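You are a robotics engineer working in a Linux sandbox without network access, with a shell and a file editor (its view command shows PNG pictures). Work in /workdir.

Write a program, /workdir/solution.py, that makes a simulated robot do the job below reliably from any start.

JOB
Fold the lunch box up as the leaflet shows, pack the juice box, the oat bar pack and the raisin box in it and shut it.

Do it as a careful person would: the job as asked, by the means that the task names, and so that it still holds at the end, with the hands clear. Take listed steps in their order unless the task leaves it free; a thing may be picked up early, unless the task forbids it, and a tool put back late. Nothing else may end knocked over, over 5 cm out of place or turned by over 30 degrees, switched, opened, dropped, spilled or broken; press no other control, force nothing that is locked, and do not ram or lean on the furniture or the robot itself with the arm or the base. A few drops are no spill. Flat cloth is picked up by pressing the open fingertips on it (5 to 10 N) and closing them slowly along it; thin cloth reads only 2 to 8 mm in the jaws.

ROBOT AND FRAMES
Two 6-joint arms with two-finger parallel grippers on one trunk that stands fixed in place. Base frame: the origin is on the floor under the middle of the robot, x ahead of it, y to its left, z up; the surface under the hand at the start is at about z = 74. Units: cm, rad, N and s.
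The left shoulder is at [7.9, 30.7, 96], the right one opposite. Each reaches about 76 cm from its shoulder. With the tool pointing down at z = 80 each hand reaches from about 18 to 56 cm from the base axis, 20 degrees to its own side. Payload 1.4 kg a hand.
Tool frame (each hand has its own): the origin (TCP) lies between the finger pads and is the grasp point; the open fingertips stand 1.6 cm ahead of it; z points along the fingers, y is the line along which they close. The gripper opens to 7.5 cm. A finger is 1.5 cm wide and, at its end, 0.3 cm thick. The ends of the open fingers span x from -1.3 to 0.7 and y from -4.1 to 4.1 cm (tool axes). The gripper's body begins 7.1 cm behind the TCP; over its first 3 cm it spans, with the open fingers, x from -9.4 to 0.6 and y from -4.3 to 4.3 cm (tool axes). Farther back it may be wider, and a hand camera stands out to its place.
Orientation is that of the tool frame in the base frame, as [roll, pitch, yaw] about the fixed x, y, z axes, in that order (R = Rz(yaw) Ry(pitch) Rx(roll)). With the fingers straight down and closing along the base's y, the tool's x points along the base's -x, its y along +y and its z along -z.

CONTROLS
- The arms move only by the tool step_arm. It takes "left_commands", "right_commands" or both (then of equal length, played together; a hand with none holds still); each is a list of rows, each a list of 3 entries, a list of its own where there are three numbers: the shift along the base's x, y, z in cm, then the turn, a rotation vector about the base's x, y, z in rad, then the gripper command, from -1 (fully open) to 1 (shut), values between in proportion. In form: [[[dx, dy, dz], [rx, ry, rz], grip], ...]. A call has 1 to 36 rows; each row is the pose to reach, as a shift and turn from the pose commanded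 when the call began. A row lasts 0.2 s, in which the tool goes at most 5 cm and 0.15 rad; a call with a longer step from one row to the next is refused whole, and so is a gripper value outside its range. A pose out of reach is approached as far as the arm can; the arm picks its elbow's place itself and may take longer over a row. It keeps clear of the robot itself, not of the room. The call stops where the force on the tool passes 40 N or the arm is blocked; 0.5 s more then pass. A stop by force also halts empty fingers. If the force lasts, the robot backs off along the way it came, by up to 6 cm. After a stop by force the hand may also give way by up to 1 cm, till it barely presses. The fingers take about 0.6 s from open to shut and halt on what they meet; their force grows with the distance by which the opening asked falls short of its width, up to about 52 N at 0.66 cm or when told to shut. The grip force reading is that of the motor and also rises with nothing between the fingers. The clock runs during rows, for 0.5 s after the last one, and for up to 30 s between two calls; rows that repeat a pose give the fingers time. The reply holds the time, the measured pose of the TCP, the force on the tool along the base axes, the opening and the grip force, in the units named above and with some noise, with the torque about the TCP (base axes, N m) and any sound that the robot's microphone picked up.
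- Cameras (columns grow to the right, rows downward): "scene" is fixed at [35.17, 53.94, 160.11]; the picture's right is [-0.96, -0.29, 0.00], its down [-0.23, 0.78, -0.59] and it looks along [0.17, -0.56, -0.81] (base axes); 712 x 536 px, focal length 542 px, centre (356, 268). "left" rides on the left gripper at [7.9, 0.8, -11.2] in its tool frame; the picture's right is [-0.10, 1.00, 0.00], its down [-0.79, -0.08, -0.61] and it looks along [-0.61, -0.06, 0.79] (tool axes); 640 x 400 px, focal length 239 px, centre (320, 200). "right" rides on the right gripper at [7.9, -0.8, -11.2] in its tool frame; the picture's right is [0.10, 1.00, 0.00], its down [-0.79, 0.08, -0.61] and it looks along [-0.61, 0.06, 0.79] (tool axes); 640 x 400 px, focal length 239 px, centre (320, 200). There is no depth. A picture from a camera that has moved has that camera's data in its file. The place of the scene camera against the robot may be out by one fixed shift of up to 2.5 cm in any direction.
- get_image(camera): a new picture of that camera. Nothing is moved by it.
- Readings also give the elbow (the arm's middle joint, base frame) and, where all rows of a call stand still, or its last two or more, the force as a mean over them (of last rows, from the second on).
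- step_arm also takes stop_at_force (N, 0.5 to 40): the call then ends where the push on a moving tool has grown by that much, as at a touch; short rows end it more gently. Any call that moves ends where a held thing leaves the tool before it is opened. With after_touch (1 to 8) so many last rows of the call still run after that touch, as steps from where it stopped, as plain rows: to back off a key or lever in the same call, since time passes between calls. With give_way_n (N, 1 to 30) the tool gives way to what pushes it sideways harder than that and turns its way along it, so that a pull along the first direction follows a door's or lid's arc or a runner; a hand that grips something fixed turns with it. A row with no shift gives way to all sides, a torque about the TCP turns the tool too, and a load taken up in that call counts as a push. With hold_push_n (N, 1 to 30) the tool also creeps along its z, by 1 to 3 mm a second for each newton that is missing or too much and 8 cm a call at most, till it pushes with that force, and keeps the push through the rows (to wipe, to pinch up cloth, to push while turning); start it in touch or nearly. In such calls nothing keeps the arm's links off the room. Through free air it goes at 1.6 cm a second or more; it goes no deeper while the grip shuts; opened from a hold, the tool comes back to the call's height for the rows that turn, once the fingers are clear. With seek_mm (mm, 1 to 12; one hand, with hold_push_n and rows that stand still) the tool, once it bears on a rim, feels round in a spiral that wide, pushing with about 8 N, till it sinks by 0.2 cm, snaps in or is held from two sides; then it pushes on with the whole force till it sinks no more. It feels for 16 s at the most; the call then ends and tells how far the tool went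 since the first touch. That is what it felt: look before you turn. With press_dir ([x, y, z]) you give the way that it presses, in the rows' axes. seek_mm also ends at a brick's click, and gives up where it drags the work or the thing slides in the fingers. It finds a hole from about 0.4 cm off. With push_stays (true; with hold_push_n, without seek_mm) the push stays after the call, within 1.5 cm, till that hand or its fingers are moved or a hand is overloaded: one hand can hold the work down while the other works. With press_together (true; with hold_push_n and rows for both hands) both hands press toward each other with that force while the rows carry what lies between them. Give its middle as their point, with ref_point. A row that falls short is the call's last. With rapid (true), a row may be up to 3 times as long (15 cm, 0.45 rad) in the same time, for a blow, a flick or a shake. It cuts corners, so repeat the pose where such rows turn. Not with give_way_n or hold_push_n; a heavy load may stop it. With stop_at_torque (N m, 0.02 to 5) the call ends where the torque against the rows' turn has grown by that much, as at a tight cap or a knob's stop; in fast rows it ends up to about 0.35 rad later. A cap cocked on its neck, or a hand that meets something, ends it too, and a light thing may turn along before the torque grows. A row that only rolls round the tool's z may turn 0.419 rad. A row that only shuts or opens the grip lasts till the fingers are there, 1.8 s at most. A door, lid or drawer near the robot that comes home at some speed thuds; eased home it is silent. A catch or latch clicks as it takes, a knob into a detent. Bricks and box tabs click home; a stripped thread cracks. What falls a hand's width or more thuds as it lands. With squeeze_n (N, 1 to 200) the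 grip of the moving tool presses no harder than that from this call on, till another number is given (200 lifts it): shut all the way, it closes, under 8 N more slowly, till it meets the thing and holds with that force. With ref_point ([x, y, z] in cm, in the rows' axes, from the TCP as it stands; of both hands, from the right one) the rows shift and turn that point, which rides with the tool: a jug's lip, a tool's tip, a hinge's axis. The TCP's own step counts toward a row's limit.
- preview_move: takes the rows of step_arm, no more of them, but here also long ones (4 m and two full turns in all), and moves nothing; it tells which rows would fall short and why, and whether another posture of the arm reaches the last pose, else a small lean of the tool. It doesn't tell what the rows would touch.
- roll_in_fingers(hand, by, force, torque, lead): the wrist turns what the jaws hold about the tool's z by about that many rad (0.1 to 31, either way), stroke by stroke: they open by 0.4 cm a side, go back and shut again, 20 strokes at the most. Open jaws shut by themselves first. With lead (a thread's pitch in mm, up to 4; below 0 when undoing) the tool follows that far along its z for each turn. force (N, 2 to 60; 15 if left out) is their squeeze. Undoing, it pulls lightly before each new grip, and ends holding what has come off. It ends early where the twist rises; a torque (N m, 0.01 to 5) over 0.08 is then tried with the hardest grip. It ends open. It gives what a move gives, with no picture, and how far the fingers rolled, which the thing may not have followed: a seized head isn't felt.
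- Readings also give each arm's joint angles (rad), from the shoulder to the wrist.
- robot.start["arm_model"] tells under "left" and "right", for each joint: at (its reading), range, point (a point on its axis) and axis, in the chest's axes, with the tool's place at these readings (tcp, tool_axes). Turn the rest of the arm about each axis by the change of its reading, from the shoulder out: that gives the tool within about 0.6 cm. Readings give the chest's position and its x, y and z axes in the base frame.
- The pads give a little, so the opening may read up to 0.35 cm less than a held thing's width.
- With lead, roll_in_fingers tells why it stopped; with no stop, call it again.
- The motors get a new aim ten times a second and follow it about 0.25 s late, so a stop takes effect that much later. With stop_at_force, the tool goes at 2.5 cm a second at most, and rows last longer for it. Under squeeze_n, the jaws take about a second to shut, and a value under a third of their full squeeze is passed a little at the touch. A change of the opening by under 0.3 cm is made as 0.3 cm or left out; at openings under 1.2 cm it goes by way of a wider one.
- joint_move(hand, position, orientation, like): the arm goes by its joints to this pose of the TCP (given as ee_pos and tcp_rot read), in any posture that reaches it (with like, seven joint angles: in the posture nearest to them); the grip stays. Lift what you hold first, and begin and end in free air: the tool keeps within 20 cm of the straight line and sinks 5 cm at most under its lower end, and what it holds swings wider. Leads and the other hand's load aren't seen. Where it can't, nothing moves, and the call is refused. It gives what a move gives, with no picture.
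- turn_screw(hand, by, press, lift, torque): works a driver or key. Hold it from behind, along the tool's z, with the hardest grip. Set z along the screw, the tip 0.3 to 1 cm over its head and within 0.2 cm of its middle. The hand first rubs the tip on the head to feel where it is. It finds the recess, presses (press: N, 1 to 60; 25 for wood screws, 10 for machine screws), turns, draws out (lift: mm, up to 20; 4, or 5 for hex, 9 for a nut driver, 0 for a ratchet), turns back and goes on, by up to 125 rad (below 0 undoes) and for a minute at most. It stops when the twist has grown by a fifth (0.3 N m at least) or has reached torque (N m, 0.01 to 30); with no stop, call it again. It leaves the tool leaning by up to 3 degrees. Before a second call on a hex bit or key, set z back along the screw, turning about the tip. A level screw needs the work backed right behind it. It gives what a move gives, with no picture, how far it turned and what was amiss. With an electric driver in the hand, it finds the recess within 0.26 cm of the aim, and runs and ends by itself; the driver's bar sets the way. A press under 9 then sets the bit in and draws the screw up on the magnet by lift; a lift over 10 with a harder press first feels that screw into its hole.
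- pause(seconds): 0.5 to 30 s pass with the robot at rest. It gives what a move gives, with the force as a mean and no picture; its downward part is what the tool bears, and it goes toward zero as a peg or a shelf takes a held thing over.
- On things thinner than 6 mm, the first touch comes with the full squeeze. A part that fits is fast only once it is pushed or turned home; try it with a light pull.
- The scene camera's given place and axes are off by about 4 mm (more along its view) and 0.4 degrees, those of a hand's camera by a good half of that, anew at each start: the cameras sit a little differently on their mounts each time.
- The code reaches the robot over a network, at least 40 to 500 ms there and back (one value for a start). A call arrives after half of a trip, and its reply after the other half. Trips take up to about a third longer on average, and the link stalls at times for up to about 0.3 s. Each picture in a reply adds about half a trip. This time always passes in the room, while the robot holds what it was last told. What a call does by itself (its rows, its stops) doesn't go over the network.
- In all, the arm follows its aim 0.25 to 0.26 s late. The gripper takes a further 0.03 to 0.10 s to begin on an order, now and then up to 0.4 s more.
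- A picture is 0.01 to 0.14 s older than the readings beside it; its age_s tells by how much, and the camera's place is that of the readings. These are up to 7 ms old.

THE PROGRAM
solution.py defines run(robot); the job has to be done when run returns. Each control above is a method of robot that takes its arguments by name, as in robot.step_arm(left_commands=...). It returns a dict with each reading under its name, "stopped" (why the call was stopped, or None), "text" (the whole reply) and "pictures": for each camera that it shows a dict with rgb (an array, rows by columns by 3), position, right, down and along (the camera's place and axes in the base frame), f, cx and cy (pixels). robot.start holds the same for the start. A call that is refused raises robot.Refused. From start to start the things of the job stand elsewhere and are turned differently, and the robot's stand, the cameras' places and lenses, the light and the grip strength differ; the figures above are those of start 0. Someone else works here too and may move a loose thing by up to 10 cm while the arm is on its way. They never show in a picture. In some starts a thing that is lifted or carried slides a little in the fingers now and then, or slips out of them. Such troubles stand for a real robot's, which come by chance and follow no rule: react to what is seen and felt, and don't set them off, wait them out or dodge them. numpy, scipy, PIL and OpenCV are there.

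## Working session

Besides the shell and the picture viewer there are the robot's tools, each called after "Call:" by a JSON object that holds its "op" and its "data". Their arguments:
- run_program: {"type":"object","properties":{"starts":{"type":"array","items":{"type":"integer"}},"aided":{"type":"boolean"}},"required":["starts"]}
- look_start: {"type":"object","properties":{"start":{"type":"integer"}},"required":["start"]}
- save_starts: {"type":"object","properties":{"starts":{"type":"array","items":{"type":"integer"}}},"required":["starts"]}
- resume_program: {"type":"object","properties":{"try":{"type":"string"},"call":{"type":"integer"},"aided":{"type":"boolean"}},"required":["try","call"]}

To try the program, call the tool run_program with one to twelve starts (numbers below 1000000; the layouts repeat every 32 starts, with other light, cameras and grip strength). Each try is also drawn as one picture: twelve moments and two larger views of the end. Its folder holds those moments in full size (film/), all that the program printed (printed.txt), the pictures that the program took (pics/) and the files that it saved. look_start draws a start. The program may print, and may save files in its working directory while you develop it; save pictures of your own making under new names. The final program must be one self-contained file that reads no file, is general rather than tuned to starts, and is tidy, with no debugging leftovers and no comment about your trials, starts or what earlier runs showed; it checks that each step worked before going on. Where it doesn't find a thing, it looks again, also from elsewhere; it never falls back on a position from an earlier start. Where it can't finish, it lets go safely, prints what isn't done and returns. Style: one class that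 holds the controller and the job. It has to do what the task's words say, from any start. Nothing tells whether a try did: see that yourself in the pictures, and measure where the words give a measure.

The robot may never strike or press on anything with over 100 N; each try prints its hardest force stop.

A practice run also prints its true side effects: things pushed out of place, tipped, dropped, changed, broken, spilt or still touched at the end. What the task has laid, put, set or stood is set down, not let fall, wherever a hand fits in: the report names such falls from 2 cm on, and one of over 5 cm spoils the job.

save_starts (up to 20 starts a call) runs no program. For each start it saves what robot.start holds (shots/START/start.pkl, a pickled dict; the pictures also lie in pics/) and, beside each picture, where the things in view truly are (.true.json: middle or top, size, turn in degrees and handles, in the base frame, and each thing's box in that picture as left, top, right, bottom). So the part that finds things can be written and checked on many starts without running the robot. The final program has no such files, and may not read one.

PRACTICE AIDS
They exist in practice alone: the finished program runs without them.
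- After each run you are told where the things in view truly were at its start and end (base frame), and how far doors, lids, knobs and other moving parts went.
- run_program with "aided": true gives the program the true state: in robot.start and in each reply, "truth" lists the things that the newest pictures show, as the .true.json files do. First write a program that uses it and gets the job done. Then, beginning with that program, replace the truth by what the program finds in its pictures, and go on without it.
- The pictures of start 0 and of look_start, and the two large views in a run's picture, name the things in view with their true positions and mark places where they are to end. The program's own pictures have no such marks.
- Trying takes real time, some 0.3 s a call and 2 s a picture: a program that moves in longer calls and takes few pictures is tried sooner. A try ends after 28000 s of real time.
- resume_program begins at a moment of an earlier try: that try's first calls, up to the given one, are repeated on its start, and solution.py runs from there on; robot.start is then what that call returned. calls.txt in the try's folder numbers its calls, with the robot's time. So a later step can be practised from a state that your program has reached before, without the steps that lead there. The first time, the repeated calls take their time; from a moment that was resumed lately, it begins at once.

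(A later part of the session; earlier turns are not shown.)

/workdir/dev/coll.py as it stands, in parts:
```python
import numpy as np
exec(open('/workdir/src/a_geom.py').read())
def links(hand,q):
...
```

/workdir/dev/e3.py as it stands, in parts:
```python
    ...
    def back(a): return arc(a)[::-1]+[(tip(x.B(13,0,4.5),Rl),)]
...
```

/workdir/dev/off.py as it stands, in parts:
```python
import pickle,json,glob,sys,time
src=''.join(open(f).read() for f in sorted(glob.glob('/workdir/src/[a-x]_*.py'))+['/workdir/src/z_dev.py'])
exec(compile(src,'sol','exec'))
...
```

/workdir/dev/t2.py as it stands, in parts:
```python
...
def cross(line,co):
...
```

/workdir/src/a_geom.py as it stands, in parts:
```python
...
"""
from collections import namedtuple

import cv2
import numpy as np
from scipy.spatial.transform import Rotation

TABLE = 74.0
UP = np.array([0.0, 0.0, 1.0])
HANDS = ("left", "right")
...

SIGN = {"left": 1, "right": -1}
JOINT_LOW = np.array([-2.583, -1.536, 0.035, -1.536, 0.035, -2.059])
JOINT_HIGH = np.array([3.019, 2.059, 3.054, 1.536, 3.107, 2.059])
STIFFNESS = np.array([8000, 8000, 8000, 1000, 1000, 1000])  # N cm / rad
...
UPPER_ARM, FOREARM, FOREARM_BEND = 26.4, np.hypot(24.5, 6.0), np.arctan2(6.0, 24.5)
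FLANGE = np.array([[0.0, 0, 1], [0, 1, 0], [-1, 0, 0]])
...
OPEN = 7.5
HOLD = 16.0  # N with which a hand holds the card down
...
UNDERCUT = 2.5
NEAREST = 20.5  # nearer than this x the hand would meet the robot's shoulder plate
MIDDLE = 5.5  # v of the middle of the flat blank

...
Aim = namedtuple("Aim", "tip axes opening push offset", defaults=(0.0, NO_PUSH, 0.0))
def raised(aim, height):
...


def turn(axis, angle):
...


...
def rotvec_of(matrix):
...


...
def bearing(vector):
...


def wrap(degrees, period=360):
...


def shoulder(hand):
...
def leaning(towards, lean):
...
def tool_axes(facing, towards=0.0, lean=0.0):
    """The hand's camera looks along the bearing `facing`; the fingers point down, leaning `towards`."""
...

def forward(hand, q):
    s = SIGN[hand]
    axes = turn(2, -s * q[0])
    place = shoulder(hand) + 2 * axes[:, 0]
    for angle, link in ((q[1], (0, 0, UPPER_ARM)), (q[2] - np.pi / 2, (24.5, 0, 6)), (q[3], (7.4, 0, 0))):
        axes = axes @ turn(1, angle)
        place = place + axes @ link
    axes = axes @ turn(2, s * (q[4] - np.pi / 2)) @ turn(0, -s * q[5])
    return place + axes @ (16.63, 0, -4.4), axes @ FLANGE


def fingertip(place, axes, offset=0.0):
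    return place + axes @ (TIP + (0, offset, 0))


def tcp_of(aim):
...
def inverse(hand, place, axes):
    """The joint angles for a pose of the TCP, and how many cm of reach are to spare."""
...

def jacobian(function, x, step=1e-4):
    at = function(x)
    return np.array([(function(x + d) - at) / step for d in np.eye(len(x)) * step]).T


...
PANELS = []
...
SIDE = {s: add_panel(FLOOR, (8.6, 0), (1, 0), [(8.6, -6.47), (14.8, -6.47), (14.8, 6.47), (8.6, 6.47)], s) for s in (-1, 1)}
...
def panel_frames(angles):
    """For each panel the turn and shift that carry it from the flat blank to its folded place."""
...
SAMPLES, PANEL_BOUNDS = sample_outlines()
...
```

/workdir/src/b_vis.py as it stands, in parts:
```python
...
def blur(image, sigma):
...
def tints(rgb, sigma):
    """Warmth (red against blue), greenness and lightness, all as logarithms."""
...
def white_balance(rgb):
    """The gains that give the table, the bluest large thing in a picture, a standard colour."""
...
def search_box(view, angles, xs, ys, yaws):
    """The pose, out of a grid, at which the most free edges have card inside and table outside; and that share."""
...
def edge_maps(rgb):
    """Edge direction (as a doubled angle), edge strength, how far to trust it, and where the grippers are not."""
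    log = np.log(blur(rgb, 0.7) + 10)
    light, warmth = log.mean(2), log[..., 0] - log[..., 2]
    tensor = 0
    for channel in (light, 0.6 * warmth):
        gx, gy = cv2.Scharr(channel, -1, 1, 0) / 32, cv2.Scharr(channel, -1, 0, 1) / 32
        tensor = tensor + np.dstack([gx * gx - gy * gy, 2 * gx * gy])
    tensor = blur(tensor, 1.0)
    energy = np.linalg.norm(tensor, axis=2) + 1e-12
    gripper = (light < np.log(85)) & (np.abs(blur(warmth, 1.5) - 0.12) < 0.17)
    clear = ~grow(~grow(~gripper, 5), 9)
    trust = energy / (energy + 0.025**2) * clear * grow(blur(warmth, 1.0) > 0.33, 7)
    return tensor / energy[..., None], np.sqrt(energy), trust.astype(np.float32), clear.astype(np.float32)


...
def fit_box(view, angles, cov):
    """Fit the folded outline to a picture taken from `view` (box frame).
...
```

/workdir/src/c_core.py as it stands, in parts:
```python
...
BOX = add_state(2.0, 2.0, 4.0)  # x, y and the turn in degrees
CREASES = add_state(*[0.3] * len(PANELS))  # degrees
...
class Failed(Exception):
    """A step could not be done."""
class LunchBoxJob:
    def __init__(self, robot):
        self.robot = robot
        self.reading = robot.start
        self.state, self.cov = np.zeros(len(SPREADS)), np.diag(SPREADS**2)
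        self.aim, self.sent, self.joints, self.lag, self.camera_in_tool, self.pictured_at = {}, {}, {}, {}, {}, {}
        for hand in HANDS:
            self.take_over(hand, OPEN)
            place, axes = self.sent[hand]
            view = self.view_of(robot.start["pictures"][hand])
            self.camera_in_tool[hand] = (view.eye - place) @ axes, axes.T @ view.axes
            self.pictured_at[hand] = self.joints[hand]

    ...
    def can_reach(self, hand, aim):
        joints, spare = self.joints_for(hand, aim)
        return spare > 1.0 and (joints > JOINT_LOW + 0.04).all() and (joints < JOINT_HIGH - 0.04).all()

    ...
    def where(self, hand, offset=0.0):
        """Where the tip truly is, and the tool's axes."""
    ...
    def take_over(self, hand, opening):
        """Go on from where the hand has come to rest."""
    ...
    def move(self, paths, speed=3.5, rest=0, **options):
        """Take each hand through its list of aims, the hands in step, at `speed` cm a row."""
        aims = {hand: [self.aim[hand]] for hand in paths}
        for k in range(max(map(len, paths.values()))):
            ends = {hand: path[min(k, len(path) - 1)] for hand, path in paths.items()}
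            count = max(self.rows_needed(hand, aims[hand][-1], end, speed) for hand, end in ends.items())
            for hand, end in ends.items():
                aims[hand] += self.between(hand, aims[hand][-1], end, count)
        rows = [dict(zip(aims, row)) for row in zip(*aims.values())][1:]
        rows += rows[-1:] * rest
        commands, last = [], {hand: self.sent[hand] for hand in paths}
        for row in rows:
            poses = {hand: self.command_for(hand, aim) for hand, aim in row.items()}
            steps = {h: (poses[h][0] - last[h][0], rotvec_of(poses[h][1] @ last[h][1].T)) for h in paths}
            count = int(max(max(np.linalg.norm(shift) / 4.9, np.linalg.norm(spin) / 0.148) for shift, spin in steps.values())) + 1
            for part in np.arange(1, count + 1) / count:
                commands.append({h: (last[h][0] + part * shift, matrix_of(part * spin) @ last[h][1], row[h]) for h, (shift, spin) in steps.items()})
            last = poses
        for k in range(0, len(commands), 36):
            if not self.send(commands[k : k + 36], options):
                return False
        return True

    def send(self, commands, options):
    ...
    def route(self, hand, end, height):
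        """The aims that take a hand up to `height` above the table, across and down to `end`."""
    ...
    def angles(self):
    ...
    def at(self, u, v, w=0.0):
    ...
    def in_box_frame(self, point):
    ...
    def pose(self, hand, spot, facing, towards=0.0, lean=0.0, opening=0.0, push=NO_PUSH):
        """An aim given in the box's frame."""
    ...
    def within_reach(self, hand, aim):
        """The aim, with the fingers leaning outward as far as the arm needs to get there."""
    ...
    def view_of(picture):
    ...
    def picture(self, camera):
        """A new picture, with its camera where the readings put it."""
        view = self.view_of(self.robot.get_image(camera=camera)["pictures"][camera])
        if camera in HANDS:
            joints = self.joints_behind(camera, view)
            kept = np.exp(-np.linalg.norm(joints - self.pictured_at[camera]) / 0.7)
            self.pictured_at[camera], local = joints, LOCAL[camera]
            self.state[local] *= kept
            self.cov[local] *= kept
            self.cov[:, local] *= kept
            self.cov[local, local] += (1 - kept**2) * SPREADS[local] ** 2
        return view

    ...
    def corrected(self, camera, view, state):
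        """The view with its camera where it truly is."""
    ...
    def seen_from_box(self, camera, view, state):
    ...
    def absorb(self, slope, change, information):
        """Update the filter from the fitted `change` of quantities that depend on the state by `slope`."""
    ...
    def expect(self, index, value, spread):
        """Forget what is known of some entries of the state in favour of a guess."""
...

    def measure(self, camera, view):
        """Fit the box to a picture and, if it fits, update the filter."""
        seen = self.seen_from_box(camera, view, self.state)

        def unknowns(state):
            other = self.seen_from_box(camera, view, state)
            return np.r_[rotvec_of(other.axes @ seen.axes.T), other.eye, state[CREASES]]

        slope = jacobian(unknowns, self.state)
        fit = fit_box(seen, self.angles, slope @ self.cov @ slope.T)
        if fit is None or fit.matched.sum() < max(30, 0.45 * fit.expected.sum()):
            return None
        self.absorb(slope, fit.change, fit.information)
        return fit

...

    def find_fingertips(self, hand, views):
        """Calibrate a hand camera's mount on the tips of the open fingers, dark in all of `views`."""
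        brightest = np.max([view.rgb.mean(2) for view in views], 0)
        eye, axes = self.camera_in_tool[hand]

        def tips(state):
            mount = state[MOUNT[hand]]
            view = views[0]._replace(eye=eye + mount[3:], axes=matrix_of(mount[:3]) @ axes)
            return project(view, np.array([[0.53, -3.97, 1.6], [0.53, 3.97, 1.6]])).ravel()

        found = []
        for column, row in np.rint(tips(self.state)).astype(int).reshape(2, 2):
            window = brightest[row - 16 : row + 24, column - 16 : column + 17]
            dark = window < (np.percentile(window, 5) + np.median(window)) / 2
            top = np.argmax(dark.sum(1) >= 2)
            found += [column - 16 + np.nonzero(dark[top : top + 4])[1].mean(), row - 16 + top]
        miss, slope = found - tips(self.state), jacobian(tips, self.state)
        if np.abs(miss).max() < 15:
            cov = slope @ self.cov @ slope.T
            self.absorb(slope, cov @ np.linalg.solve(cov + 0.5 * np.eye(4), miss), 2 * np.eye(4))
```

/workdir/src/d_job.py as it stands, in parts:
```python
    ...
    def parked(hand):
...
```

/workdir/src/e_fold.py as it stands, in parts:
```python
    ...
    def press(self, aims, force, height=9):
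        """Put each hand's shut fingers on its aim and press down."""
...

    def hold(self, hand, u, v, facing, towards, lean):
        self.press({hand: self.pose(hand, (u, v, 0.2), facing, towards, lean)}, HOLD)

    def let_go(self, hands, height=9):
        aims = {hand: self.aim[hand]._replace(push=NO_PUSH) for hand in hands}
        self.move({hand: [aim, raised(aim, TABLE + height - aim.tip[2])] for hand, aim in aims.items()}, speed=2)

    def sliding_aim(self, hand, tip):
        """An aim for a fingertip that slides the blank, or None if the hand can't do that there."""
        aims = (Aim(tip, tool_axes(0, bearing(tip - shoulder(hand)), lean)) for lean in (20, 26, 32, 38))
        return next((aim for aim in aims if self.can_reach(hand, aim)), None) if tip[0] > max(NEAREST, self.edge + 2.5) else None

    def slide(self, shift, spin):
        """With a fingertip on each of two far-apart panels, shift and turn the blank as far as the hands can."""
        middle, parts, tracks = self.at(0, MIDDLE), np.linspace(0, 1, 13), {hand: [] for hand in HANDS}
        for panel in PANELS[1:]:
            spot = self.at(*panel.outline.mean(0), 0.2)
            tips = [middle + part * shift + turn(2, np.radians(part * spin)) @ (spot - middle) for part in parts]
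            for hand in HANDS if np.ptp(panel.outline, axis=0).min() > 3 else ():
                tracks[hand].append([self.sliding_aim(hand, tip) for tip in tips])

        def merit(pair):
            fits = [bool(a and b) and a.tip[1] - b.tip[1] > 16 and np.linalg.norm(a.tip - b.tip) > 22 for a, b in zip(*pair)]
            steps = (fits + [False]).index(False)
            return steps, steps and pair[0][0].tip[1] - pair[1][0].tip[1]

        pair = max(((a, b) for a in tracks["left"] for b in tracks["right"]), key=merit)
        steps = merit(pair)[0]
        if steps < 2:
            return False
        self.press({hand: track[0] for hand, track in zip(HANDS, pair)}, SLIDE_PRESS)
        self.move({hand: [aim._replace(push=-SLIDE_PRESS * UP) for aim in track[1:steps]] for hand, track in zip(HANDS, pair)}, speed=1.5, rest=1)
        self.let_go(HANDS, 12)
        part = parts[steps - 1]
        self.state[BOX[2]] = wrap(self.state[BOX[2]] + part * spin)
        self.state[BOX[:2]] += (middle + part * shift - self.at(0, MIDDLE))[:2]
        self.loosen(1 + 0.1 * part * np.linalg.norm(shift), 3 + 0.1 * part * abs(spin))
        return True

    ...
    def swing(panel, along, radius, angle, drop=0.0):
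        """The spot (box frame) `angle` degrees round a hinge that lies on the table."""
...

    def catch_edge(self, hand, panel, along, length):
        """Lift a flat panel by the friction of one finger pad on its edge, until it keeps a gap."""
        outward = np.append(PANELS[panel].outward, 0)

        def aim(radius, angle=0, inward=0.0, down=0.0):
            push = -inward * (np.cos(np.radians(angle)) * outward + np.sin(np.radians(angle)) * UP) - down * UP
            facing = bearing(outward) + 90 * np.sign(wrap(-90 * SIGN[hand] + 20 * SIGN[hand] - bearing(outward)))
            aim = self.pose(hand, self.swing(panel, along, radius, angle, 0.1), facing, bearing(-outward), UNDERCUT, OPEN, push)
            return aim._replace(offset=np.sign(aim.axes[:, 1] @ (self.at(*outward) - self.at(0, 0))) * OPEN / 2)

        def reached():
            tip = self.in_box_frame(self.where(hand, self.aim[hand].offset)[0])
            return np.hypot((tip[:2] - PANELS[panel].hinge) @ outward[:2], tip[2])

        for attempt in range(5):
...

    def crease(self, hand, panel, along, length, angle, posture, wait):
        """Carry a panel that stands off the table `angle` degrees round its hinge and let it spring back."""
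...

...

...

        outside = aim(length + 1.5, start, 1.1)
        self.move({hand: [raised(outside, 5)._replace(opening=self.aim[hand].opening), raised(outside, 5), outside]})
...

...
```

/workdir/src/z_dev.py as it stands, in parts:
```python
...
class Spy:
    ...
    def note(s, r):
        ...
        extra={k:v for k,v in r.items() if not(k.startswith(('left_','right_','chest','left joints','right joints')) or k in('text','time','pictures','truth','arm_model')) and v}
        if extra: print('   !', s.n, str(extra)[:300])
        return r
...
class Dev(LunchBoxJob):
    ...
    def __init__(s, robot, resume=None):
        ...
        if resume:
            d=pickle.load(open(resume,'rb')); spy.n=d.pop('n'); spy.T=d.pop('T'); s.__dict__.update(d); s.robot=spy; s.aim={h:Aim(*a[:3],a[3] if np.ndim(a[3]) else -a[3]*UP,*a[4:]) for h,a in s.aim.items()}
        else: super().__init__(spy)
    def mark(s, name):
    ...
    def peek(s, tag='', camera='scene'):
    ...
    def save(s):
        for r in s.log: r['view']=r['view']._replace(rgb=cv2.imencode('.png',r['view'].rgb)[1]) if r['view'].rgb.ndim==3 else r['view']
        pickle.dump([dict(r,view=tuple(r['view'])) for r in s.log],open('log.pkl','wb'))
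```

```bash
cd /workdir; python3 - <<'E'
p='src/a_geom.py'; s=open(p).read()
old=s[s.index('def forward(hand, q):'):s.index('def fingertip(')]
new='''def chain(hand, q):
    """The places of the shoulder, the elbow, the two wrist joints and the TCP, and the tool's axes."""
    s = SIGN[hand]
    axes = turn(2, -s * q[0])
    places = [shoulder(hand) + 2 * axes[:, 0]]
    for angle, link in ((q[1], (0, 0, UPPER_ARM)), (q[2] - np.pi / 2, (24.5, 0, 6)), (q[3], (7.4, 0, 0))):
        axes = axes @ turn(1, angle)
        places.append(places[-1] + axes @ link)
    axes = axes @ turn(2, s * (q[4] - np.pi / 2)) @ turn(0, -s * q[5])
    return places + [places[-1] + axes @ (16.63, 0, -4.4)], axes @ FLANGE


def forward(hand, q):
    places, axes = chain(hand, q)
    return places[-1], axes


'''
s=s.replace(old,new)
s=s.replace('''def jacobian(''','''def clear_of_trunk(hand, place, axes):
    """Whether the hand and its camera keep off the shoulder and the plate that it stands on."""
    camera, body, wrist = place + np.array([(8.2, 0, -12), (-4.4, 0, -8), (-4.4, 0, -16.6)]) @ axes.T
    from_plate = [np.linalg.norm(np.maximum(0, (p[0] - 17, abs(p[1]) - 42.6, abs(p[2] - 82.1) - 4.6))) for p in (camera, body, place)]
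    from_shoulder = np.linalg.norm(camera - shoulder(hand)), np.linalg.norm((wrist - shoulder(hand))[:2])
    return (np.r_[from_plate, from_shoulder] > (2.4, 8.2, 2.4, 10.2, 14.8)).all()


# The gripper as spheres (x, y, z, radius in the tool frame); a finger's y counts from its pad.
FINGER = np.array([(x, 0.6 * r, 1.6 - h, r) for h, flare, r in ((0.4, -0.6, 0.4), (2, -2.3, 0.5), (4, -4.2, 0.8), (6, -8.4, 1.2)) for x in np.linspace(0, flare, 1 + int(h))])
PALM = np.array(
    [(x, y, -8, 1.6) for x in (-8, -4.4, -1) for y in (-3, 0, 3)] + [(-4.4, 0, z, 3.3) for z in (-11.5, -14.5)] + [(x, 0, -12, 1.6) for x in (1, 3.5, 6, 8.2)]
)


def spheres(hand, aim):
    """The hand and the forearm as spheres; those of the arm include the margin that the robot keeps."""
    gripper = np.vstack([PALM] + [(FINGER + (0, aim.opening / 2, 0, 0)) * (1, s, 1, 1) for s in (-1, 1)])
    gripper[:, :3] = gripper[:, :3] @ aim.axes.T + tcp_of(aim)
    _, elbow, bend, wrist, _ = chain(hand, inverse(hand, tcp_of(aim), aim.axes)[0])[0]
    across = np.cross(wrist - bend, np.cross(UP, wrist - shoulder(hand)))
    motor = wrist + np.outer((-3, 0, 3.6), across / np.linalg.norm(across))
    return np.vstack([gripper, np.c_[np.vstack([motor, np.linspace(elbow, bend, 7)]), np.full(10, 5.5)]])


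def gap_between(a, b):
    return (cdist(a[:, :3], b[:, :3]) - a[:, 3:] - b[:, 3]).min()


def jacobian(''')
s=s.replace("from scipy.spatial.transform","from scipy.spatial.distance import cdist\nfrom scipy.spatial.transform")
s=s.replace('NEAREST = 20.5  # nearer than this x the hand would meet the robot\'s shoulder plate\n','')
s+='''def gap_to_card(balls, angles):
    """The least distance from spheres (box frame) to the panels that stand off the table."""
    gaps = [np.inf]
    for axes, shift, bounds, panel in zip(*panel_frames(angles), PANEL_BOUNDS, PANELS):
        if (panel.outline @ axes[2, :2] + shift[2]).max() > 1:
            p = (balls[:, :3] - shift) @ axes
            beyond = np.maximum(0, -(p[:, :2] @ bounds[:, :2].T + bounds[:, 2]).min(1))
            gaps.append((np.hypot(beyond, p[:, 2]) - balls[:, 3]).min())
    return min(gaps)


'''
open(p,'w').write(s)

p='src/b_vis.py'; s=open(p).read()
s=s.replace('''    log = np.log(blur(rgb, 0.7) + 10)
    light, warmth = log.mean(2), log[..., 0] - log[..., 2]
''','''    warmth, _, light = tints(rgb, 0.7)
''').replace("np.abs(blur(warmth, 1.5) - 0.12) < 0.17","np.abs(blur(warmth, 1.5) - 0.05) < 0.16").replace("blur(warmth, 1.0) > 0.33","blur(warmth, 1.0) > 0.27")
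open(p,'w').write(s)

p='src/c_core.py'; s=open(p).read()
s=s.replace('''        return spare > 1.0 and (joints > JOINT_LOW + 0.04).all() and (joints < JOINT_HIGH - 0.04).all()''','''        in_range = (joints > JOINT_LOW + 0.04).all() and (joints < JOINT_HIGH - 0.04).all()
        return spare > 1.0 and in_range and clear_of_trunk(hand, *forward(hand, joints))''')
s=s.replace('''        for hand in HANDS:
            self.take_over(hand, OPEN)''','''        self.gains = {camera: white_balance(picture["rgb"]) for camera, picture in robot.start["pictures"].items()}
        for hand in HANDS:
            self.take_over(hand, OPEN)''')
s=s.replace('''        view = self.view_of(self.robot.get_image(camera=camera)["pictures"][camera])
''','''        view = self.view_of(self.robot.get_image(camera=camera)["pictures"][camera])
        view = view._replace(rgb=view.rgb * self.gains[camera])
''')
old=s[s.index('    def measure('):s.index('    def find_fingertips')]
new='''    def fit_view(self, camera, view):
        """The fit of the box to a picture, how its unknowns depend on the state, and how well it matches (0 to 1)."""
        seen = self.seen_from_box(camera, view, self.state)

        def unknowns(state):
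            other = self.seen_from_box(camera, view, state)
            return np.r_[rotvec_of(other.axes @ seen.axes.T), other.eye, state[CREASES]]

        slope = jacobian(unknowns, self.state)
        cov = slope @ self.cov @ slope.T
        fit = fit_box(seen, self.angles, cov)
        if fit is None or fit.change @ np.linalg.solve(cov, fit.change) > 45:
            return None, None, 0.0
        return fit, slope, fit.matched.sum() / max(fit.expected.sum(), 50)

    def measure(self, camera, view):
        """Update the filter from a picture. If the box isn't where it was, search round there for it."""
        fit, slope, match = self.fit_view(camera, view)
        if match < 0.75:
            state, cov = self.state.copy(), self.cov.copy()
            grid = [state[i] + np.arange(-span, span + 1, step) for i, span, step in zip(BOX, (14, 14, 44), (2, 2, 4))]
            self.expect(BOX, search_box(self.corrected(camera, view, state), self.angles, *grid)[0], (1.5, 1.5, 3.5))
            anew = self.fit_view(camera, view)
            if anew[2] > max(match + 0.1, 0.65):
                fit, slope, match = anew
            else:
                self.state, self.cov = state, cov
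        if match < 0.6:
            return None
        self.absorb(slope, fit.change, fit.information)
        return fit

    def look(self, camera):
        return self.measure(camera, self.picture(camera))

'''
s=s.replace(old,new)
s=s.replace('''        for k in range(0, len(commands), 36):
            if not self.send(commands[k : k + 36], options):
                return False
        return True
''','''        for k in range(0, len(commands), 36):
            if not self.send(commands[k : k + 36], options):
                raise Failed("a move was cut short")
''')
open(p,'w').write(s)

p='src/z_dev.py'; s=open(p).read()
s=s.replace("s.__dict__.update(d); s.robot=spy;","s.gains={c:np.float32([.96,1,1.04]) for c in('scene',*HANDS)}; s.__dict__.update(d); s.robot=spy;")
s=s.replace("cv2.imencode('.png',r['view'].rgb)[1]","cv2.imencode('.png',np.clip(r['view'].rgb,0,255).astype(np.uint8))[1]")
s=s.replace("str(extra)[:300]","str(extra).replace('hand out of reach, approached as far as the arm can','')[:200]")
open(p,'w').write(s)

p='src/e_fold.py'; s=open(p).read()
old=s[s.index('    def hold(self'):s.index('    def let_go')]
new='''    def hold_down(self, hand, panel, work, folds):
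        """Press `panel` to the table, clear of the other hand at the aims `work` and of the card at the angles `folds`."""
        other = np.vstack([spheres(OTHER[hand], aim) for aim in work])
        (u0, v0), (u1, v1) = PANELS[panel].outline.min(0) + 2.2, PANELS[panel].outline.max(0) - 2.2

        def merit(aim):
            balls = spheres(hand, aim)
            local = np.c_[self.in_box_frame(balls[:, :3]), balls[:, 3]]
            over_table = (local[:, 2] - local[:, 3])[np.linalg.norm(balls[:, :3] - aim.tip, axis=1) > 3].min()
            room = min(gap_between(balls, other), min(gap_to_card(local, angles) for angles in folds) + 1.5, over_table + 1.5, 3.5)
            off_line = abs(np.cross(aim.tip - work[0].tip, work[0].axes[:, 1])[2])
            return room - aim.axes[2, 2] - 0.12 * off_line

        aims = []
        for u, v in product(np.linspace(u0, u1, 5), np.linspace(v0, v1, 3)):
            tip = self.at(u, v, 0.2)
            outward = bearing(tip - shoulder(hand))
            aims += [Aim(tip, tool_axes(outward + a, outward + b, lean)) for a, b, lean in product((-90, -45, 0, 45), (-30, 0, 30, 60), (20, 32, 44)) for a, b in [(-SIGN[hand] * a, -SIGN[hand] * b)]]
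        best = max((aim for aim in aims if self.can_reach(hand, aim)), key=merit, default=None)
        print('   pin', best and (self.in_box_frame(best.tip), round(merit(best), 2), round(bearing(-best.axes[:, 0])), round(bearing(best.axes[:, 2])), round(np.degrees(np.arccos(-best.axes[2, 2])))))
        if best is None or merit(best) < 0.5:
            raise Failed("there is no room to hold the card down")
        self.park(OTHER[hand])
        self.press({hand: best}, HOLD)

    def park(self, *hands):
        self.move({hand: self.route(hand, self.parked(hand), 12) for hand in hands})

'''
s=s.replace(old,new)
old=s[s.index('    def sliding_aim'):s.index('        def merit(pair)')]
new='''    def sliding_track(self, hand, tips):
        """Aims for a fingertip along `tips`, as far as the hand can follow them."""
        tracks = []
        for facing in (0, -45, -90):
            tracks.append([])
            for tip in tips:
                aims = (Aim(tip, tool_axes(facing * SIGN[hand], bearing(tip - shoulder(hand)), lean)) for lean in (15, 10, 5, 0, 20, 25, 30, 35))
                aim = next((aim for aim in aims if self.can_reach(hand, aim)), None)
                if aim is None or tip[0] < self.edge + 2.5:
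                    break
                tracks[-1].append(aim)
        return max(tracks, key=len)

    def slide(self, shift, spin):
        """With a fingertip on each of two far-apart panels, shift and turn the blank as far as the hands can."""
        middle, parts, tracks = self.at(0, MIDDLE), np.linspace(0, 1, 13), {hand: [] for hand in HANDS}
        for panel in PANELS[1:]:
            spot = self.at(*panel.outline.mean(0), 0.2)
            tips = [middle + part * shift + turn(2, np.radians(part * spin)) @ (spot - middle) for part in parts]
            for hand in HANDS if np.ptp(panel.outline, axis=0).min() > 3 else ():
                tracks[hand].append([(aim, spheres(hand, aim)) for aim in self.sliding_track(hand, tips)])

'''
s=s.replace(old,new)
s=s.replace('''            fits = [bool(a and b) and a.tip[1] - b.tip[1] > 16 and np.linalg.norm(a.tip - b.tip) > 22 for a, b in zip(*pair)]
            steps = (fits + [False]).index(False)
            return steps, steps and pair[0][0].tip[1] - pair[1][0].tip[1]
''','''            fits = [np.linalg.norm(a.tip - b.tip) > 22 and a.tip[1] > b.tip[1] + 8 and gap_between(p, q) > 2.5 for (a, p), (b, q) in zip(*pair)]
            steps = (fits + [False]).index(False)
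            return steps, steps and np.linalg.norm(pair[0][0][0].tip - pair[1][0][0].tip)
''')
s=s.replace("self.press({hand: track[0] for","self.press({hand: track[0][0] for").replace("for aim in track[1:steps]]","for aim, _ in track[1:steps]]")
old=s[s.index('    def catch_edge'):s.index('        def reached')]
new='''    def edge_aim(self, hand, panel, along, facing, radius, angle=0, inward=0.0, down=0.0):
        """An aim for the open hand's outer finger, with its pad on a panel's edge."""
        outward = np.append(PANELS[panel].outward, 0)
        push = -inward * (np.cos(np.radians(angle)) * outward + np.sin(np.radians(angle)) * UP) - down * UP
        axes = turn(2, np.radians(self.state[BOX[2]]))
        aim = Aim(self.at(*self.swing(panel, along, radius, angle, 0.1)), axes @ tool_axes(facing, bearing(-outward), UNDERCUT), OPEN, axes @ push)
        return self.within_reach(hand, aim._replace(offset=np.sign(aim.axes[:, 1] @ axes @ outward) * OPEN / 2))

    def catch_edge(self, hand, panel, along, length, facing):
        """Lift a flat panel by the friction of one finger pad on its edge, until it keeps a gap."""
        outward, aim = np.append(PANELS[panel].outward, 0), partial(self.edge_aim, hand, panel, along, facing)

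'''
s=s.replace(old,new)
old=s[s.index('    def crease('):s.index('        outside = aim(')]
new='''    def carry_aim(self, hand, panel, along, posture, radius, angle, drop=0.0):
        """An aim for the shut fingers, with their side against a panel."""
        clearance = 0.35 * max(0, np.sin(np.radians(angle + 45))) * np.append(PANELS[panel].outward, 0)
        return self.pose(hand, self.swing(panel, along, radius, angle, drop) + clearance, *posture)

    def fold_up(self, hand, panel, along, length, angle, posture, wait):
        work = [self.edge_aim(hand, panel, along, posture[0], length + 1)] + [self.carry_aim(hand, panel, along, posture, length - 1.7, a) for a in (60, 100, angle)]
        folds = [np.where(np.arange(len(PANELS)) == panel, a, self.angles) for a in (90, angle)]
        self.hold_down(OTHER[hand], PANELS[panel].parent, work, folds)
        if self.angles[panel] < 8:
            self.catch_edge(hand, panel, along, length, posture[0])
        self.crease(hand, panel, along, length, angle, posture, wait)

    def crease(self, hand, panel, along, length, angle, posture, wait):
        """Carry a panel that stands off the table `angle` degrees round its hinge and let it spring back."""
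        aim, start = partial(self.carry_aim, hand, panel, along, posture), self.angles[panel]

        def carrying(angle):
            return aim(length - 0.7, angle, 1.1) if angle < 80 else aim(length - 1.7, angle)

'''
s=s.replace(old,new)
open(p,'w').write(s)
p='src/a_geom.py'; s=open(p).read()
s=s.replace("from collections import namedtuple\n","from collections import namedtuple\nfrom functools import partial\nfrom itertools import product\n")
s=s.replace('SIGN = {"left": 1, "right": -1}\n','SIGN = {"left": 1, "right": -1}\nOTHER = {"left": "right", "right": "left"}\n')
open(p,'w').write(s)
E
cat > dev/f4.py <<'E'
def run(robot):
    j=Dev(robot,'/workdir/runs/013_start22/ck_cal.pkl'); j.use_truth=True; j.edge=19
    try:
        for place,yaw in (((33,20),13),((32,20),70),((32,20),70),((32,20),0),((32,20),0),((37,23),0)):
            shift=np.append(place,TABLE)-j.at(0,MIDDLE); spin=wrap(yaw-j.state[BOX[2]]); t=time.time()
            ok=j.slide(shift,spin); print('slide',shift,round(spin),ok,j.state[BOX],[j.in_box_frame(j.aim[h].tip)[:2] for h in HANDS],round(time.time()-t))
            for h in HANDS: j.look(h)
        j.mark('pos')
        j.fold_up('left',SIDE[1],1,6.2,137,(-90,0,0),3)
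        j.mark('far')
        j.fold_up('left',SIDE[-1],1,6.2,137,(-90,0,0),3)
        j.mark('near')
    finally: j.save()
E
./mk f4
```

```text
(no output)
```

Call:
{"op": "resume_program", "data": {"try": "013_start22", "call": 20, "aided": true}}

```text
start 22: the program crashed; ended at 97 s after 21 calls; force stops 1, the hardest at 42 N; side effects: lunch box right dust is still touched; picture: runs/024_start22/film.png
truly, at the start (base frame, cm): lunch box middle [38.9, 14.1, 74.1], turned 13.0 degrees; juice box middle [52.2, -18.5, 75.5], turned -35.0 degrees; lunch box inside top [38.9, 14.2, 74.2], turned 13.0 degrees; oat bar pack middle [36.4, -24.3, 74.9], turned -127.0 degrees; raisin box middle [22.9, -16.9, 75.0], turned 37.0 degrees; lunch box left side middle [27.5, 11.4, 74.1], turned to -0.0 degrees (shut 90.0, open 0.0); lunch box left front ear middle [29.6, 2.3, 74.1], turned to -0.0 degrees (shut 90.0, open 0.0); lunch box left back ear middle [25.4, 20.6, 74.1], turned to 0.0 degrees (shut 90.0, open 0.0); lunch box front wall middle [41.1, 4.5, 74.1], turned to -0.0 degrees (shut 90.0, open 0.0); lunch box back wall middle [36.7, 23.6, 74.1], turned to -0.0 degrees (shut 90.0, open 0.0); lunch box wall top middle [41.9, 1.2, 74.1], turned to -0.0 degrees (shut 90.0, open 0.0); lunch box inner wall middle [42.6, -2.0, 74.1], turned to -0.0 degrees (shut 90.0, open 0.0); lunch box right side middle [50.3, 16.7, 74.1], turned to -0.0 degrees (shut 90.0, open 0.0); lunch box left lid wing middle [24.2, 30.8, 74.1], turned to 0.0 degrees (shut 90.0, open 0.0); lunch box lid middle [34.6, 32.8, 74.1], turned to 0.0 degrees (shut 90.0, open 0.0); lunch box right front ear middle [52.4, 7.5, 74.1], turned to -0.0 degrees (shut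 90.0, open 0.0)
truly, at the end (base frame, cm): lunch box middle [36.7, 18.3, 74.1], turned 62.0 degrees; juice box middle [52.2, -18.5, 75.5], turned -35.0 degrees; lunch box inside top [36.6, 18.4, 74.2], turned 62.0 degrees; oat bar pack middle [36.4, -24.3, 74.9], turned -127.0 degrees; raisin box middle [22.9, -16.9, 75.0], turned 37.0 degrees; lunch box right lid wing middle [24.3, 36.8, 74.1], turned to 0.0 degrees (shut 90.0, open 0.0); lunch box inner wall middle [51.3, 10.7, 74.1], turned to 0.0 degrees (shut 90.0, open 0.0); lunch box wall top middle [48.4, 12.2, 74.1], turned to -0.1 degrees (shut 90.0, open 0.0); lunch box front wall middle [45.4, 13.8, 74.1], turned to 0.1 degrees (shut 90.0, open 0.0); lunch box right back ear middle [33.8, 33.1, 74.1], turned to 0.0 degrees (shut 90.0, open 0.0); lunch box lid middle [19.7, 27.3, 74.1], turned to 0.0 degrees (shut 90.0, open 0.0); lunch box left front ear middle [39.6, 3.6, 74.1], turned to 0.0 degrees (shut 90.0, open 0.0); lunch box back wall middle [28.0, 22.9, 74.1], turned to -0.0 degrees (shut 90.0, open 0.0); lunch box lid flap middle [11.7, 31.5, 74.1], turned to 0.0 degrees (shut 90.0, open 0.0); lunch box right front ear middle [50.5, 24.3, 74.1], turned to 0.1 degrees (shut 90.0, open 0.0); lunch box left side middle [31.2, 8.0, 74.1], turned to 0.0 degrees (shut 90.0, open 0.0)
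truly, parts that move: lunch box left side turns from 90 (shut) to 0 (open) degrees: -0 at the start, -0 to -0 on the way, 0 at the end; lunch box left front ear turns from 90 (shut) to 0 (open) degrees: -0 at the start, -0 to -0 on the way, 0 at the end; lunch box left back ear turns from 90 (shut) to 0 (open) degrees: 0 at the start, 0 to 0.1 on the way, 0.1 at the end; lunch box front wall turns from 90 (shut) to 0 (open) degrees: -0 at the start, -0 to 0.1 on the way, 0.1 at the end; lunch box back wall turns from 90 (shut) to 0 (open) degrees: -0 at the start, -0 to -0 on the way, -0 at the end; lunch box wall top turns from 90 (shut) to 0 (open) degrees: -0 at the start, -0.1 to -0 on the way, -0.1 at the end; lunch box inner wall turns from 90 (shut) to 0 (open) degrees: -0 at the start, -0 to 0.1 on the way, 0 at the end; lunch box right side turns from 90 (shut) to 0 (open) degrees: -0 at the start, -0 to -0 on the way, 0 at the end
slide [-4.77  0.55  0.  ] 0 True [34.24 14.64 13.  ] [array([ 0. , 28.4]), array([  0.  , -16.46])] 18
 look 25 l 117/140 box [35.8 15.  13.7] (35.8 14.6 14.0 t0) 
 look 26 r 159/180 box [35.8 14.8 13.6] (35.8 14.6 14.0 t0) 
slide [-2.47 -0.15  0.  ] 56 True [37.17 18.12 70.  ] [array([12.13,  9.64]), array([-12.13,  -9.64])] 18
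 look 31 l 202/227 box [36.3 18.7 55.5] (37.0 18.3 56.0 t0) 
 look 32 r 132/176 box [36.7 18.4 55.7] (37.0 18.3 56.0 t0) 
slide [-0.13 -1.54  0.  ] 14 True [37.17 18.12 70.  ] [array([12.13,  9.64]), array([-12.13,  -9.64])] 16
 look 37 l 198/231 box [37.3 18.4 64.2] (37.2 18.5 64.0 t0) 
 look 38 r 139/169 box [37.2 18.4 64.2] (37.2 18.5 64.0 t0) 
   ! 41 {'stopped': 'stopped in row 7 (left hand): the force on the tool passed its limit at 42 N (the readings are from after the stop); the commanded pose is now the measured one', 'stops so far': '1, the h
Traceback (most recent call last):
  File "solution.py", line 934, in run
    ok=j.slide(shift,spin); print('slide',shift,round(spin),ok,j.state[BOX],[j.in_box_frame(j.aim[h].tip)[:2] for h in HANDS],round(time.time()-t))
  File "solution.py", line 777, in slide
    self.move({hand: [aim._replace(push=-SLIDE_PRESS * UP) for aim, _ in track[1:steps]] for hand, track in zip(HANDS, pair)}, speed=1.5, rest=1)
    ~~~~~~~~~^^^^^^^^^^^^^^^^^^^^^^^^^^^^^^^^^^^^^^^^^^^^^^^^^^^^^^^^^^^^^^^^^^^^^^^^^^^^^^^^^^^^^^^^^^^^^^^^^^^^^^^^^^^^^^^^^^^^^^^^^^^^^^^^^^^^
  File "solution.py", line 518, in move
    raise Failed("a move was cut short")
<run_path>.Failed: a move was cut short
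```

```bash
cd /workdir; ls runs/024*/film; sed -n 38,42p runs/024*/calls.txt; python3 - <<'E'
import cv2,glob
im=cv2.imread(glob.glob('/workdir/runs/024*/film.png')[0]); cv2.imwrite('/workdir/dev/v.png',im[400:,:])
E
```

```text
00_45s.png
01_54s.png
02_54s.png
03_61s.png
04_67s.png
05_73s.png
06_73s.png
07_80s.png
08_87s.png
09_94s.png
10_94s.png
11_97s.png
38 87.8 s get_image
39 93.5 s step_arm
40 95.2 s step_arm
41 97.3 s step_arm
```

View /workdir/dev/v.png

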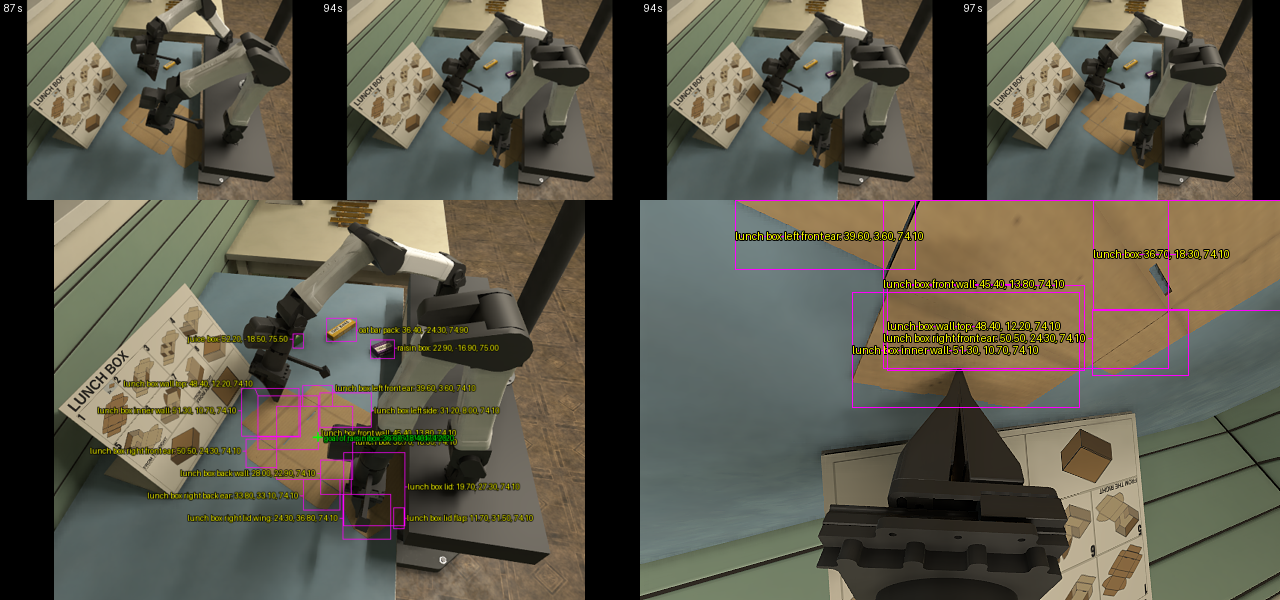

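```bash
cd /workdir; python3 - <<'E'
p='src/e_fold.py'; s=open(p).read()
s=s.replace("if aim is None or tip[0] < self.edge + 2.5:","if aim is None or tip[0] < self.edge + 2.5 or np.linalg.norm((tip - shoulder(hand))[:2]) < 24:")
open(p,'w').write(s)
E
sed -i 's/for place,yaw in .*/for place,yaw in (((34,21),0),((36,23),0)):/' dev/f4.py; ./mk f4
```

```text
(no output)
```

Call:
{"op": "resume_program", "data": {"try": "013_start22", "call": 20, "aided": true}}

```text
start 22: the program crashed; ended at 142 s after 40 calls; force stops 0; side effects: lunch box is still touched; picture: runs/025_start22/film.png
truly, at the start (base frame, cm): lunch box middle [38.9, 14.1, 74.1], turned 13.0 degrees; juice box middle [52.2, -18.5, 75.5], turned -35.0 degrees; lunch box inside top [38.9, 14.2, 74.2], turned 13.0 degrees; oat bar pack middle [36.4, -24.3, 74.9], turned -127.0 degrees; raisin box middle [22.9, -16.9, 75.0], turned 37.0 degrees; lunch box left side middle [27.5, 11.4, 74.1], turned to -0.0 degrees (shut 90.0, open 0.0); lunch box left front ear middle [29.6, 2.3, 74.1], turned to -0.0 degrees (shut 90.0, open 0.0); lunch box left back ear middle [25.4, 20.6, 74.1], turned to 0.0 degrees (shut 90.0, open 0.0); lunch box front wall middle [41.1, 4.5, 74.1], turned to -0.0 degrees (shut 90.0, open 0.0); lunch box back wall middle [36.7, 23.6, 74.1], turned to -0.0 degrees (shut 90.0, open 0.0); lunch box wall top middle [41.9, 1.2, 74.1], turned to -0.0 degrees (shut 90.0, open 0.0); lunch box inner wall middle [42.6, -2.0, 74.1], turned to -0.0 degrees (shut 90.0, open 0.0); lunch box right side middle [50.3, 16.7, 74.1], turned to -0.0 degrees (shut 90.0, open 0.0); lunch box left lid wing middle [24.2, 30.8, 74.1], turned to 0.0 degrees (shut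 90.0, open 0.0); lunch box lid middle [34.6, 32.8, 74.1], turned to 0.0 degrees (shut 90.0, open 0.0); lunch box right front ear middle [52.4, 7.5, 74.1], turned to -0.0 degrees (shut 90.0, open 0.0)
truly, at the end (base frame, cm): lunch box middle [36.8, 15.7, 74.1], turned 6.0 degrees; lunch box inside top [36.8, 15.8, 74.2], turned 6.0 degrees; oat bar pack middle [36.4, -24.3, 74.9], turned -127.0 degrees; raisin box middle [22.9, -16.9, 75.0], turned 37.0 degrees; lunch box left side middle [25.1, 14.4, 74.1], turned to 0.1 degrees (shut 90.0, open 0.0); lunch box right side middle [48.4, 16.9, 74.1], turned to -0.0 degrees (shut 90.0, open 0.0); lunch box right back ear middle [47.4, 26.3, 74.1], turned to 0.0 degrees (shut 90.0, open 0.0); lunch box left front ear middle [26.2, 5.1, 74.1], turned to 0.0 degrees (shut 90.0, open 0.0); lunch box left back ear middle [24.1, 23.8, 74.1], turned to 0.1 degrees (shut 90.0, open 0.0); lunch box back wall middle [35.7, 25.4, 74.1], turned to 0.1 degrees (shut 90.0, open 0.0); lunch box front wall middle [37.8, 5.9, 74.1], turned to 0.0 degrees (shut 90.0, open 0.0); lunch box right front ear middle [49.4, 7.6, 74.1], turned to 0.0 degrees (shut 90.0, open 0.0); lunch box wall top middle [38.2, 2.6, 74.1], turned to -0.1 degrees (shut 90.0, open 0.0); lunch box inner wall middle [38.5, -0.7, 74.1], turned to 0.1 degrees (shut 90.0, open 0.0); lunch box right lid wing middle [45.1, 36.3, 74.1], turned to 0.0 degrees (shut 90.0, open 0.0); lunch box lid middle [34.7, 34.8, 74.1], turned to -0.0 degrees (shut 90.0, open 0.0)
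truly, parts that move: lunch box left side turns from 90 (shut) to 0 (open) degrees: -0 at the start, -0 to 0.1 on the way, 0.1 at the end; lunch box left front ear turns from 90 (shut) to 0 (open) degrees: -0 at the start, -0 to -0 on the way, 0 at the end; lunch box left back ear turns from 90 (shut) to 0 (open) degrees: 0 at the start, 0 to 0.1 on the way, 0.1 at the end; lunch box front wall turns from 90 (shut) to 0 (open) degrees: -0 at the start, -0 to -0 on the way, 0 at the end; lunch box back wall turns from 90 (shut) to 0 (open) degrees: -0 at the start, -0 to 0.1 on the way, 0.1 at the end; lunch box wall top turns from 90 (shut) to 0 (open) degrees: -0 at the start, -0.1 to -0 on the way, -0.1 at the end; lunch box inner wall turns from 90 (shut) to 0 (open) degrees: -0 at the start, -0 to 0.1 on the way, 0.1 at the end; lunch box right side turns from 90 (shut) to 0 (open) degrees: -0 at the start, -0 to 0.1 on the way, -0 at the end
slide [-3.77  1.55  0.  ] -13 True [34.  15.5  0. ] [array([ 0.  , 28.41]), array([  0.  , -16.46])] 20
 look 25 l 163/171 box [36.4 14.7  8.1] (36.9 14.5 8.0 t0) 
 look 26 r 197/227 box [36.7 14.6  8.5] (36.9 14.5 8.0 t0) 
slide [0.15 2.96 0.  ] -8 True [36.  17.5  0. ] [array([ 0.  , 28.41]), array([  0.  , -16.45])] 17
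 look 31 l 136/139 box [36.5 16.   6.1] (36.8 15.7 6.0 t0) 
 look 32 r 173/203 box [36.6 15.9  6.2] (36.8 15.7 6.0 t0) 
== pos call 32 t 74.4
   pin (array([-6.4,  0. ,  0.2]), np.float64(4.32), 108, 32, 20)
 look 37 l 122/159 box [36.7 15.8  6.2] (36.8 15.7 6.0 t0) 
   catch S+ 0 -0.53 -3.48
 look 42 l 118/151 box [36.8 15.9  6.4] (36.8 15.7 6.0 t0) 
   catch S+ 1 -0.54 -3.41
 look 47 l 121/150 box [36.8 16.   6.5] (36.8 15.7 6.0 t0) 
   catch S+ 2 -0.58 -3.56
 look 52 l 119/151 box [36.8 16.   6.5] (36.8 15.7 6.0 t0) 
   catch S+ 3 -0.56 -3.55
 look 57 l 120/151 box [36.8 16.   6.5] (36.8 15.7 6.0 t0) 
   catch S+ 4 -0.55 -3.52
Traceback (most recent call last):
  File "solution.py", line 937, in run
    j.fold_up('left',SIDE[1],1,6.2,137,(-90,0,0),3)
    ~~~~~~~~~^^^^^^^^^^^^^^^^^^^^^^^^^^^^^^^^^^^^^^
  File "solution.py", line 835, in fold_up
    self.catch_edge(hand, panel, along, length, posture[0])
    ~~~~~~~~~~~~~~~^^^^^^^^^^^^^^^^^^^^^^^^^^^^^^^^^^^^^^^^
  File "solution.py", line 823, in catch_edge
    raise Failed("a panel's edge could not be lifted")
<run_path>.Failed: a panel's edge could not be lifted
```

```bash
cd /workdir; cat > dev/f6.py <<'E'
def run(robot):
    global UNDERCUT
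    j=Dev(robot,'/workdir/runs/025_start22/ck_pos.pkl'); j.use_truth=True; j.quiet=True
    try:
        h='left'; L=6.2
        j.park('left'); j.press({'right':j.pose('right',(-5,0,.2),108,32,20)},HOLD); j.mark('pin')
        def A(r,ang=0,F=0,d=0,side=0,yaw=0):
            a=j.edge_aim(h,SIDE[1],0,-90+yaw,r,ang,F,d); return a._replace(axes=leaning(90+j.state[BOX[2]],side)@a.axes)
        def R():
            t=j.in_box_frame(j.where(h,j.aim[h].offset)[0]); return t[0]-14.8,t[2]
        j.move({h:j.route(h,raised(A(7.2),5),9)},rest=2); j.look(h)
        for UNDERCUT,side,yaw in [(u,0,0) for u in (-1,1,2.5,4,7)]+[(1.5,s,y) for s,y in ((5,0),(-5,0),(5,10),(5,-10),(15,10),(15,-10))]:
            out=[]
            for F,d in ((1,.5),(2,.5),(2,2),(3.5,1),(5,1)):
                k=dict(side=side,yaw=yaw)
                j.move({h:[raised(A(7.2,**k),1),A(7.2,0,0,d,**k),A(5.9,0,0,d,**k),A(5.9,0,F,d,**k)]},speed=.4,rest=1); a=R()
                j.move({h:[A(5.9,0,F,**k),A(5.9,11,F,**k)]},speed=.4); b=R()
                out.append('| %5.2f %5.2f %s %5.2f'%(*a,'Y' if b[0]>a[0]-.45 else '.',b[0]))
                j.move({h:[A(5.9,11,**k),raised(A(7.2,**k),1.2)]})
            print('%4s %3s %3s'%(UNDERCUT,side,yaw),*out)
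        j.peek()
    finally: j.save()
E
./mk f6
```

```text
(no output)
```

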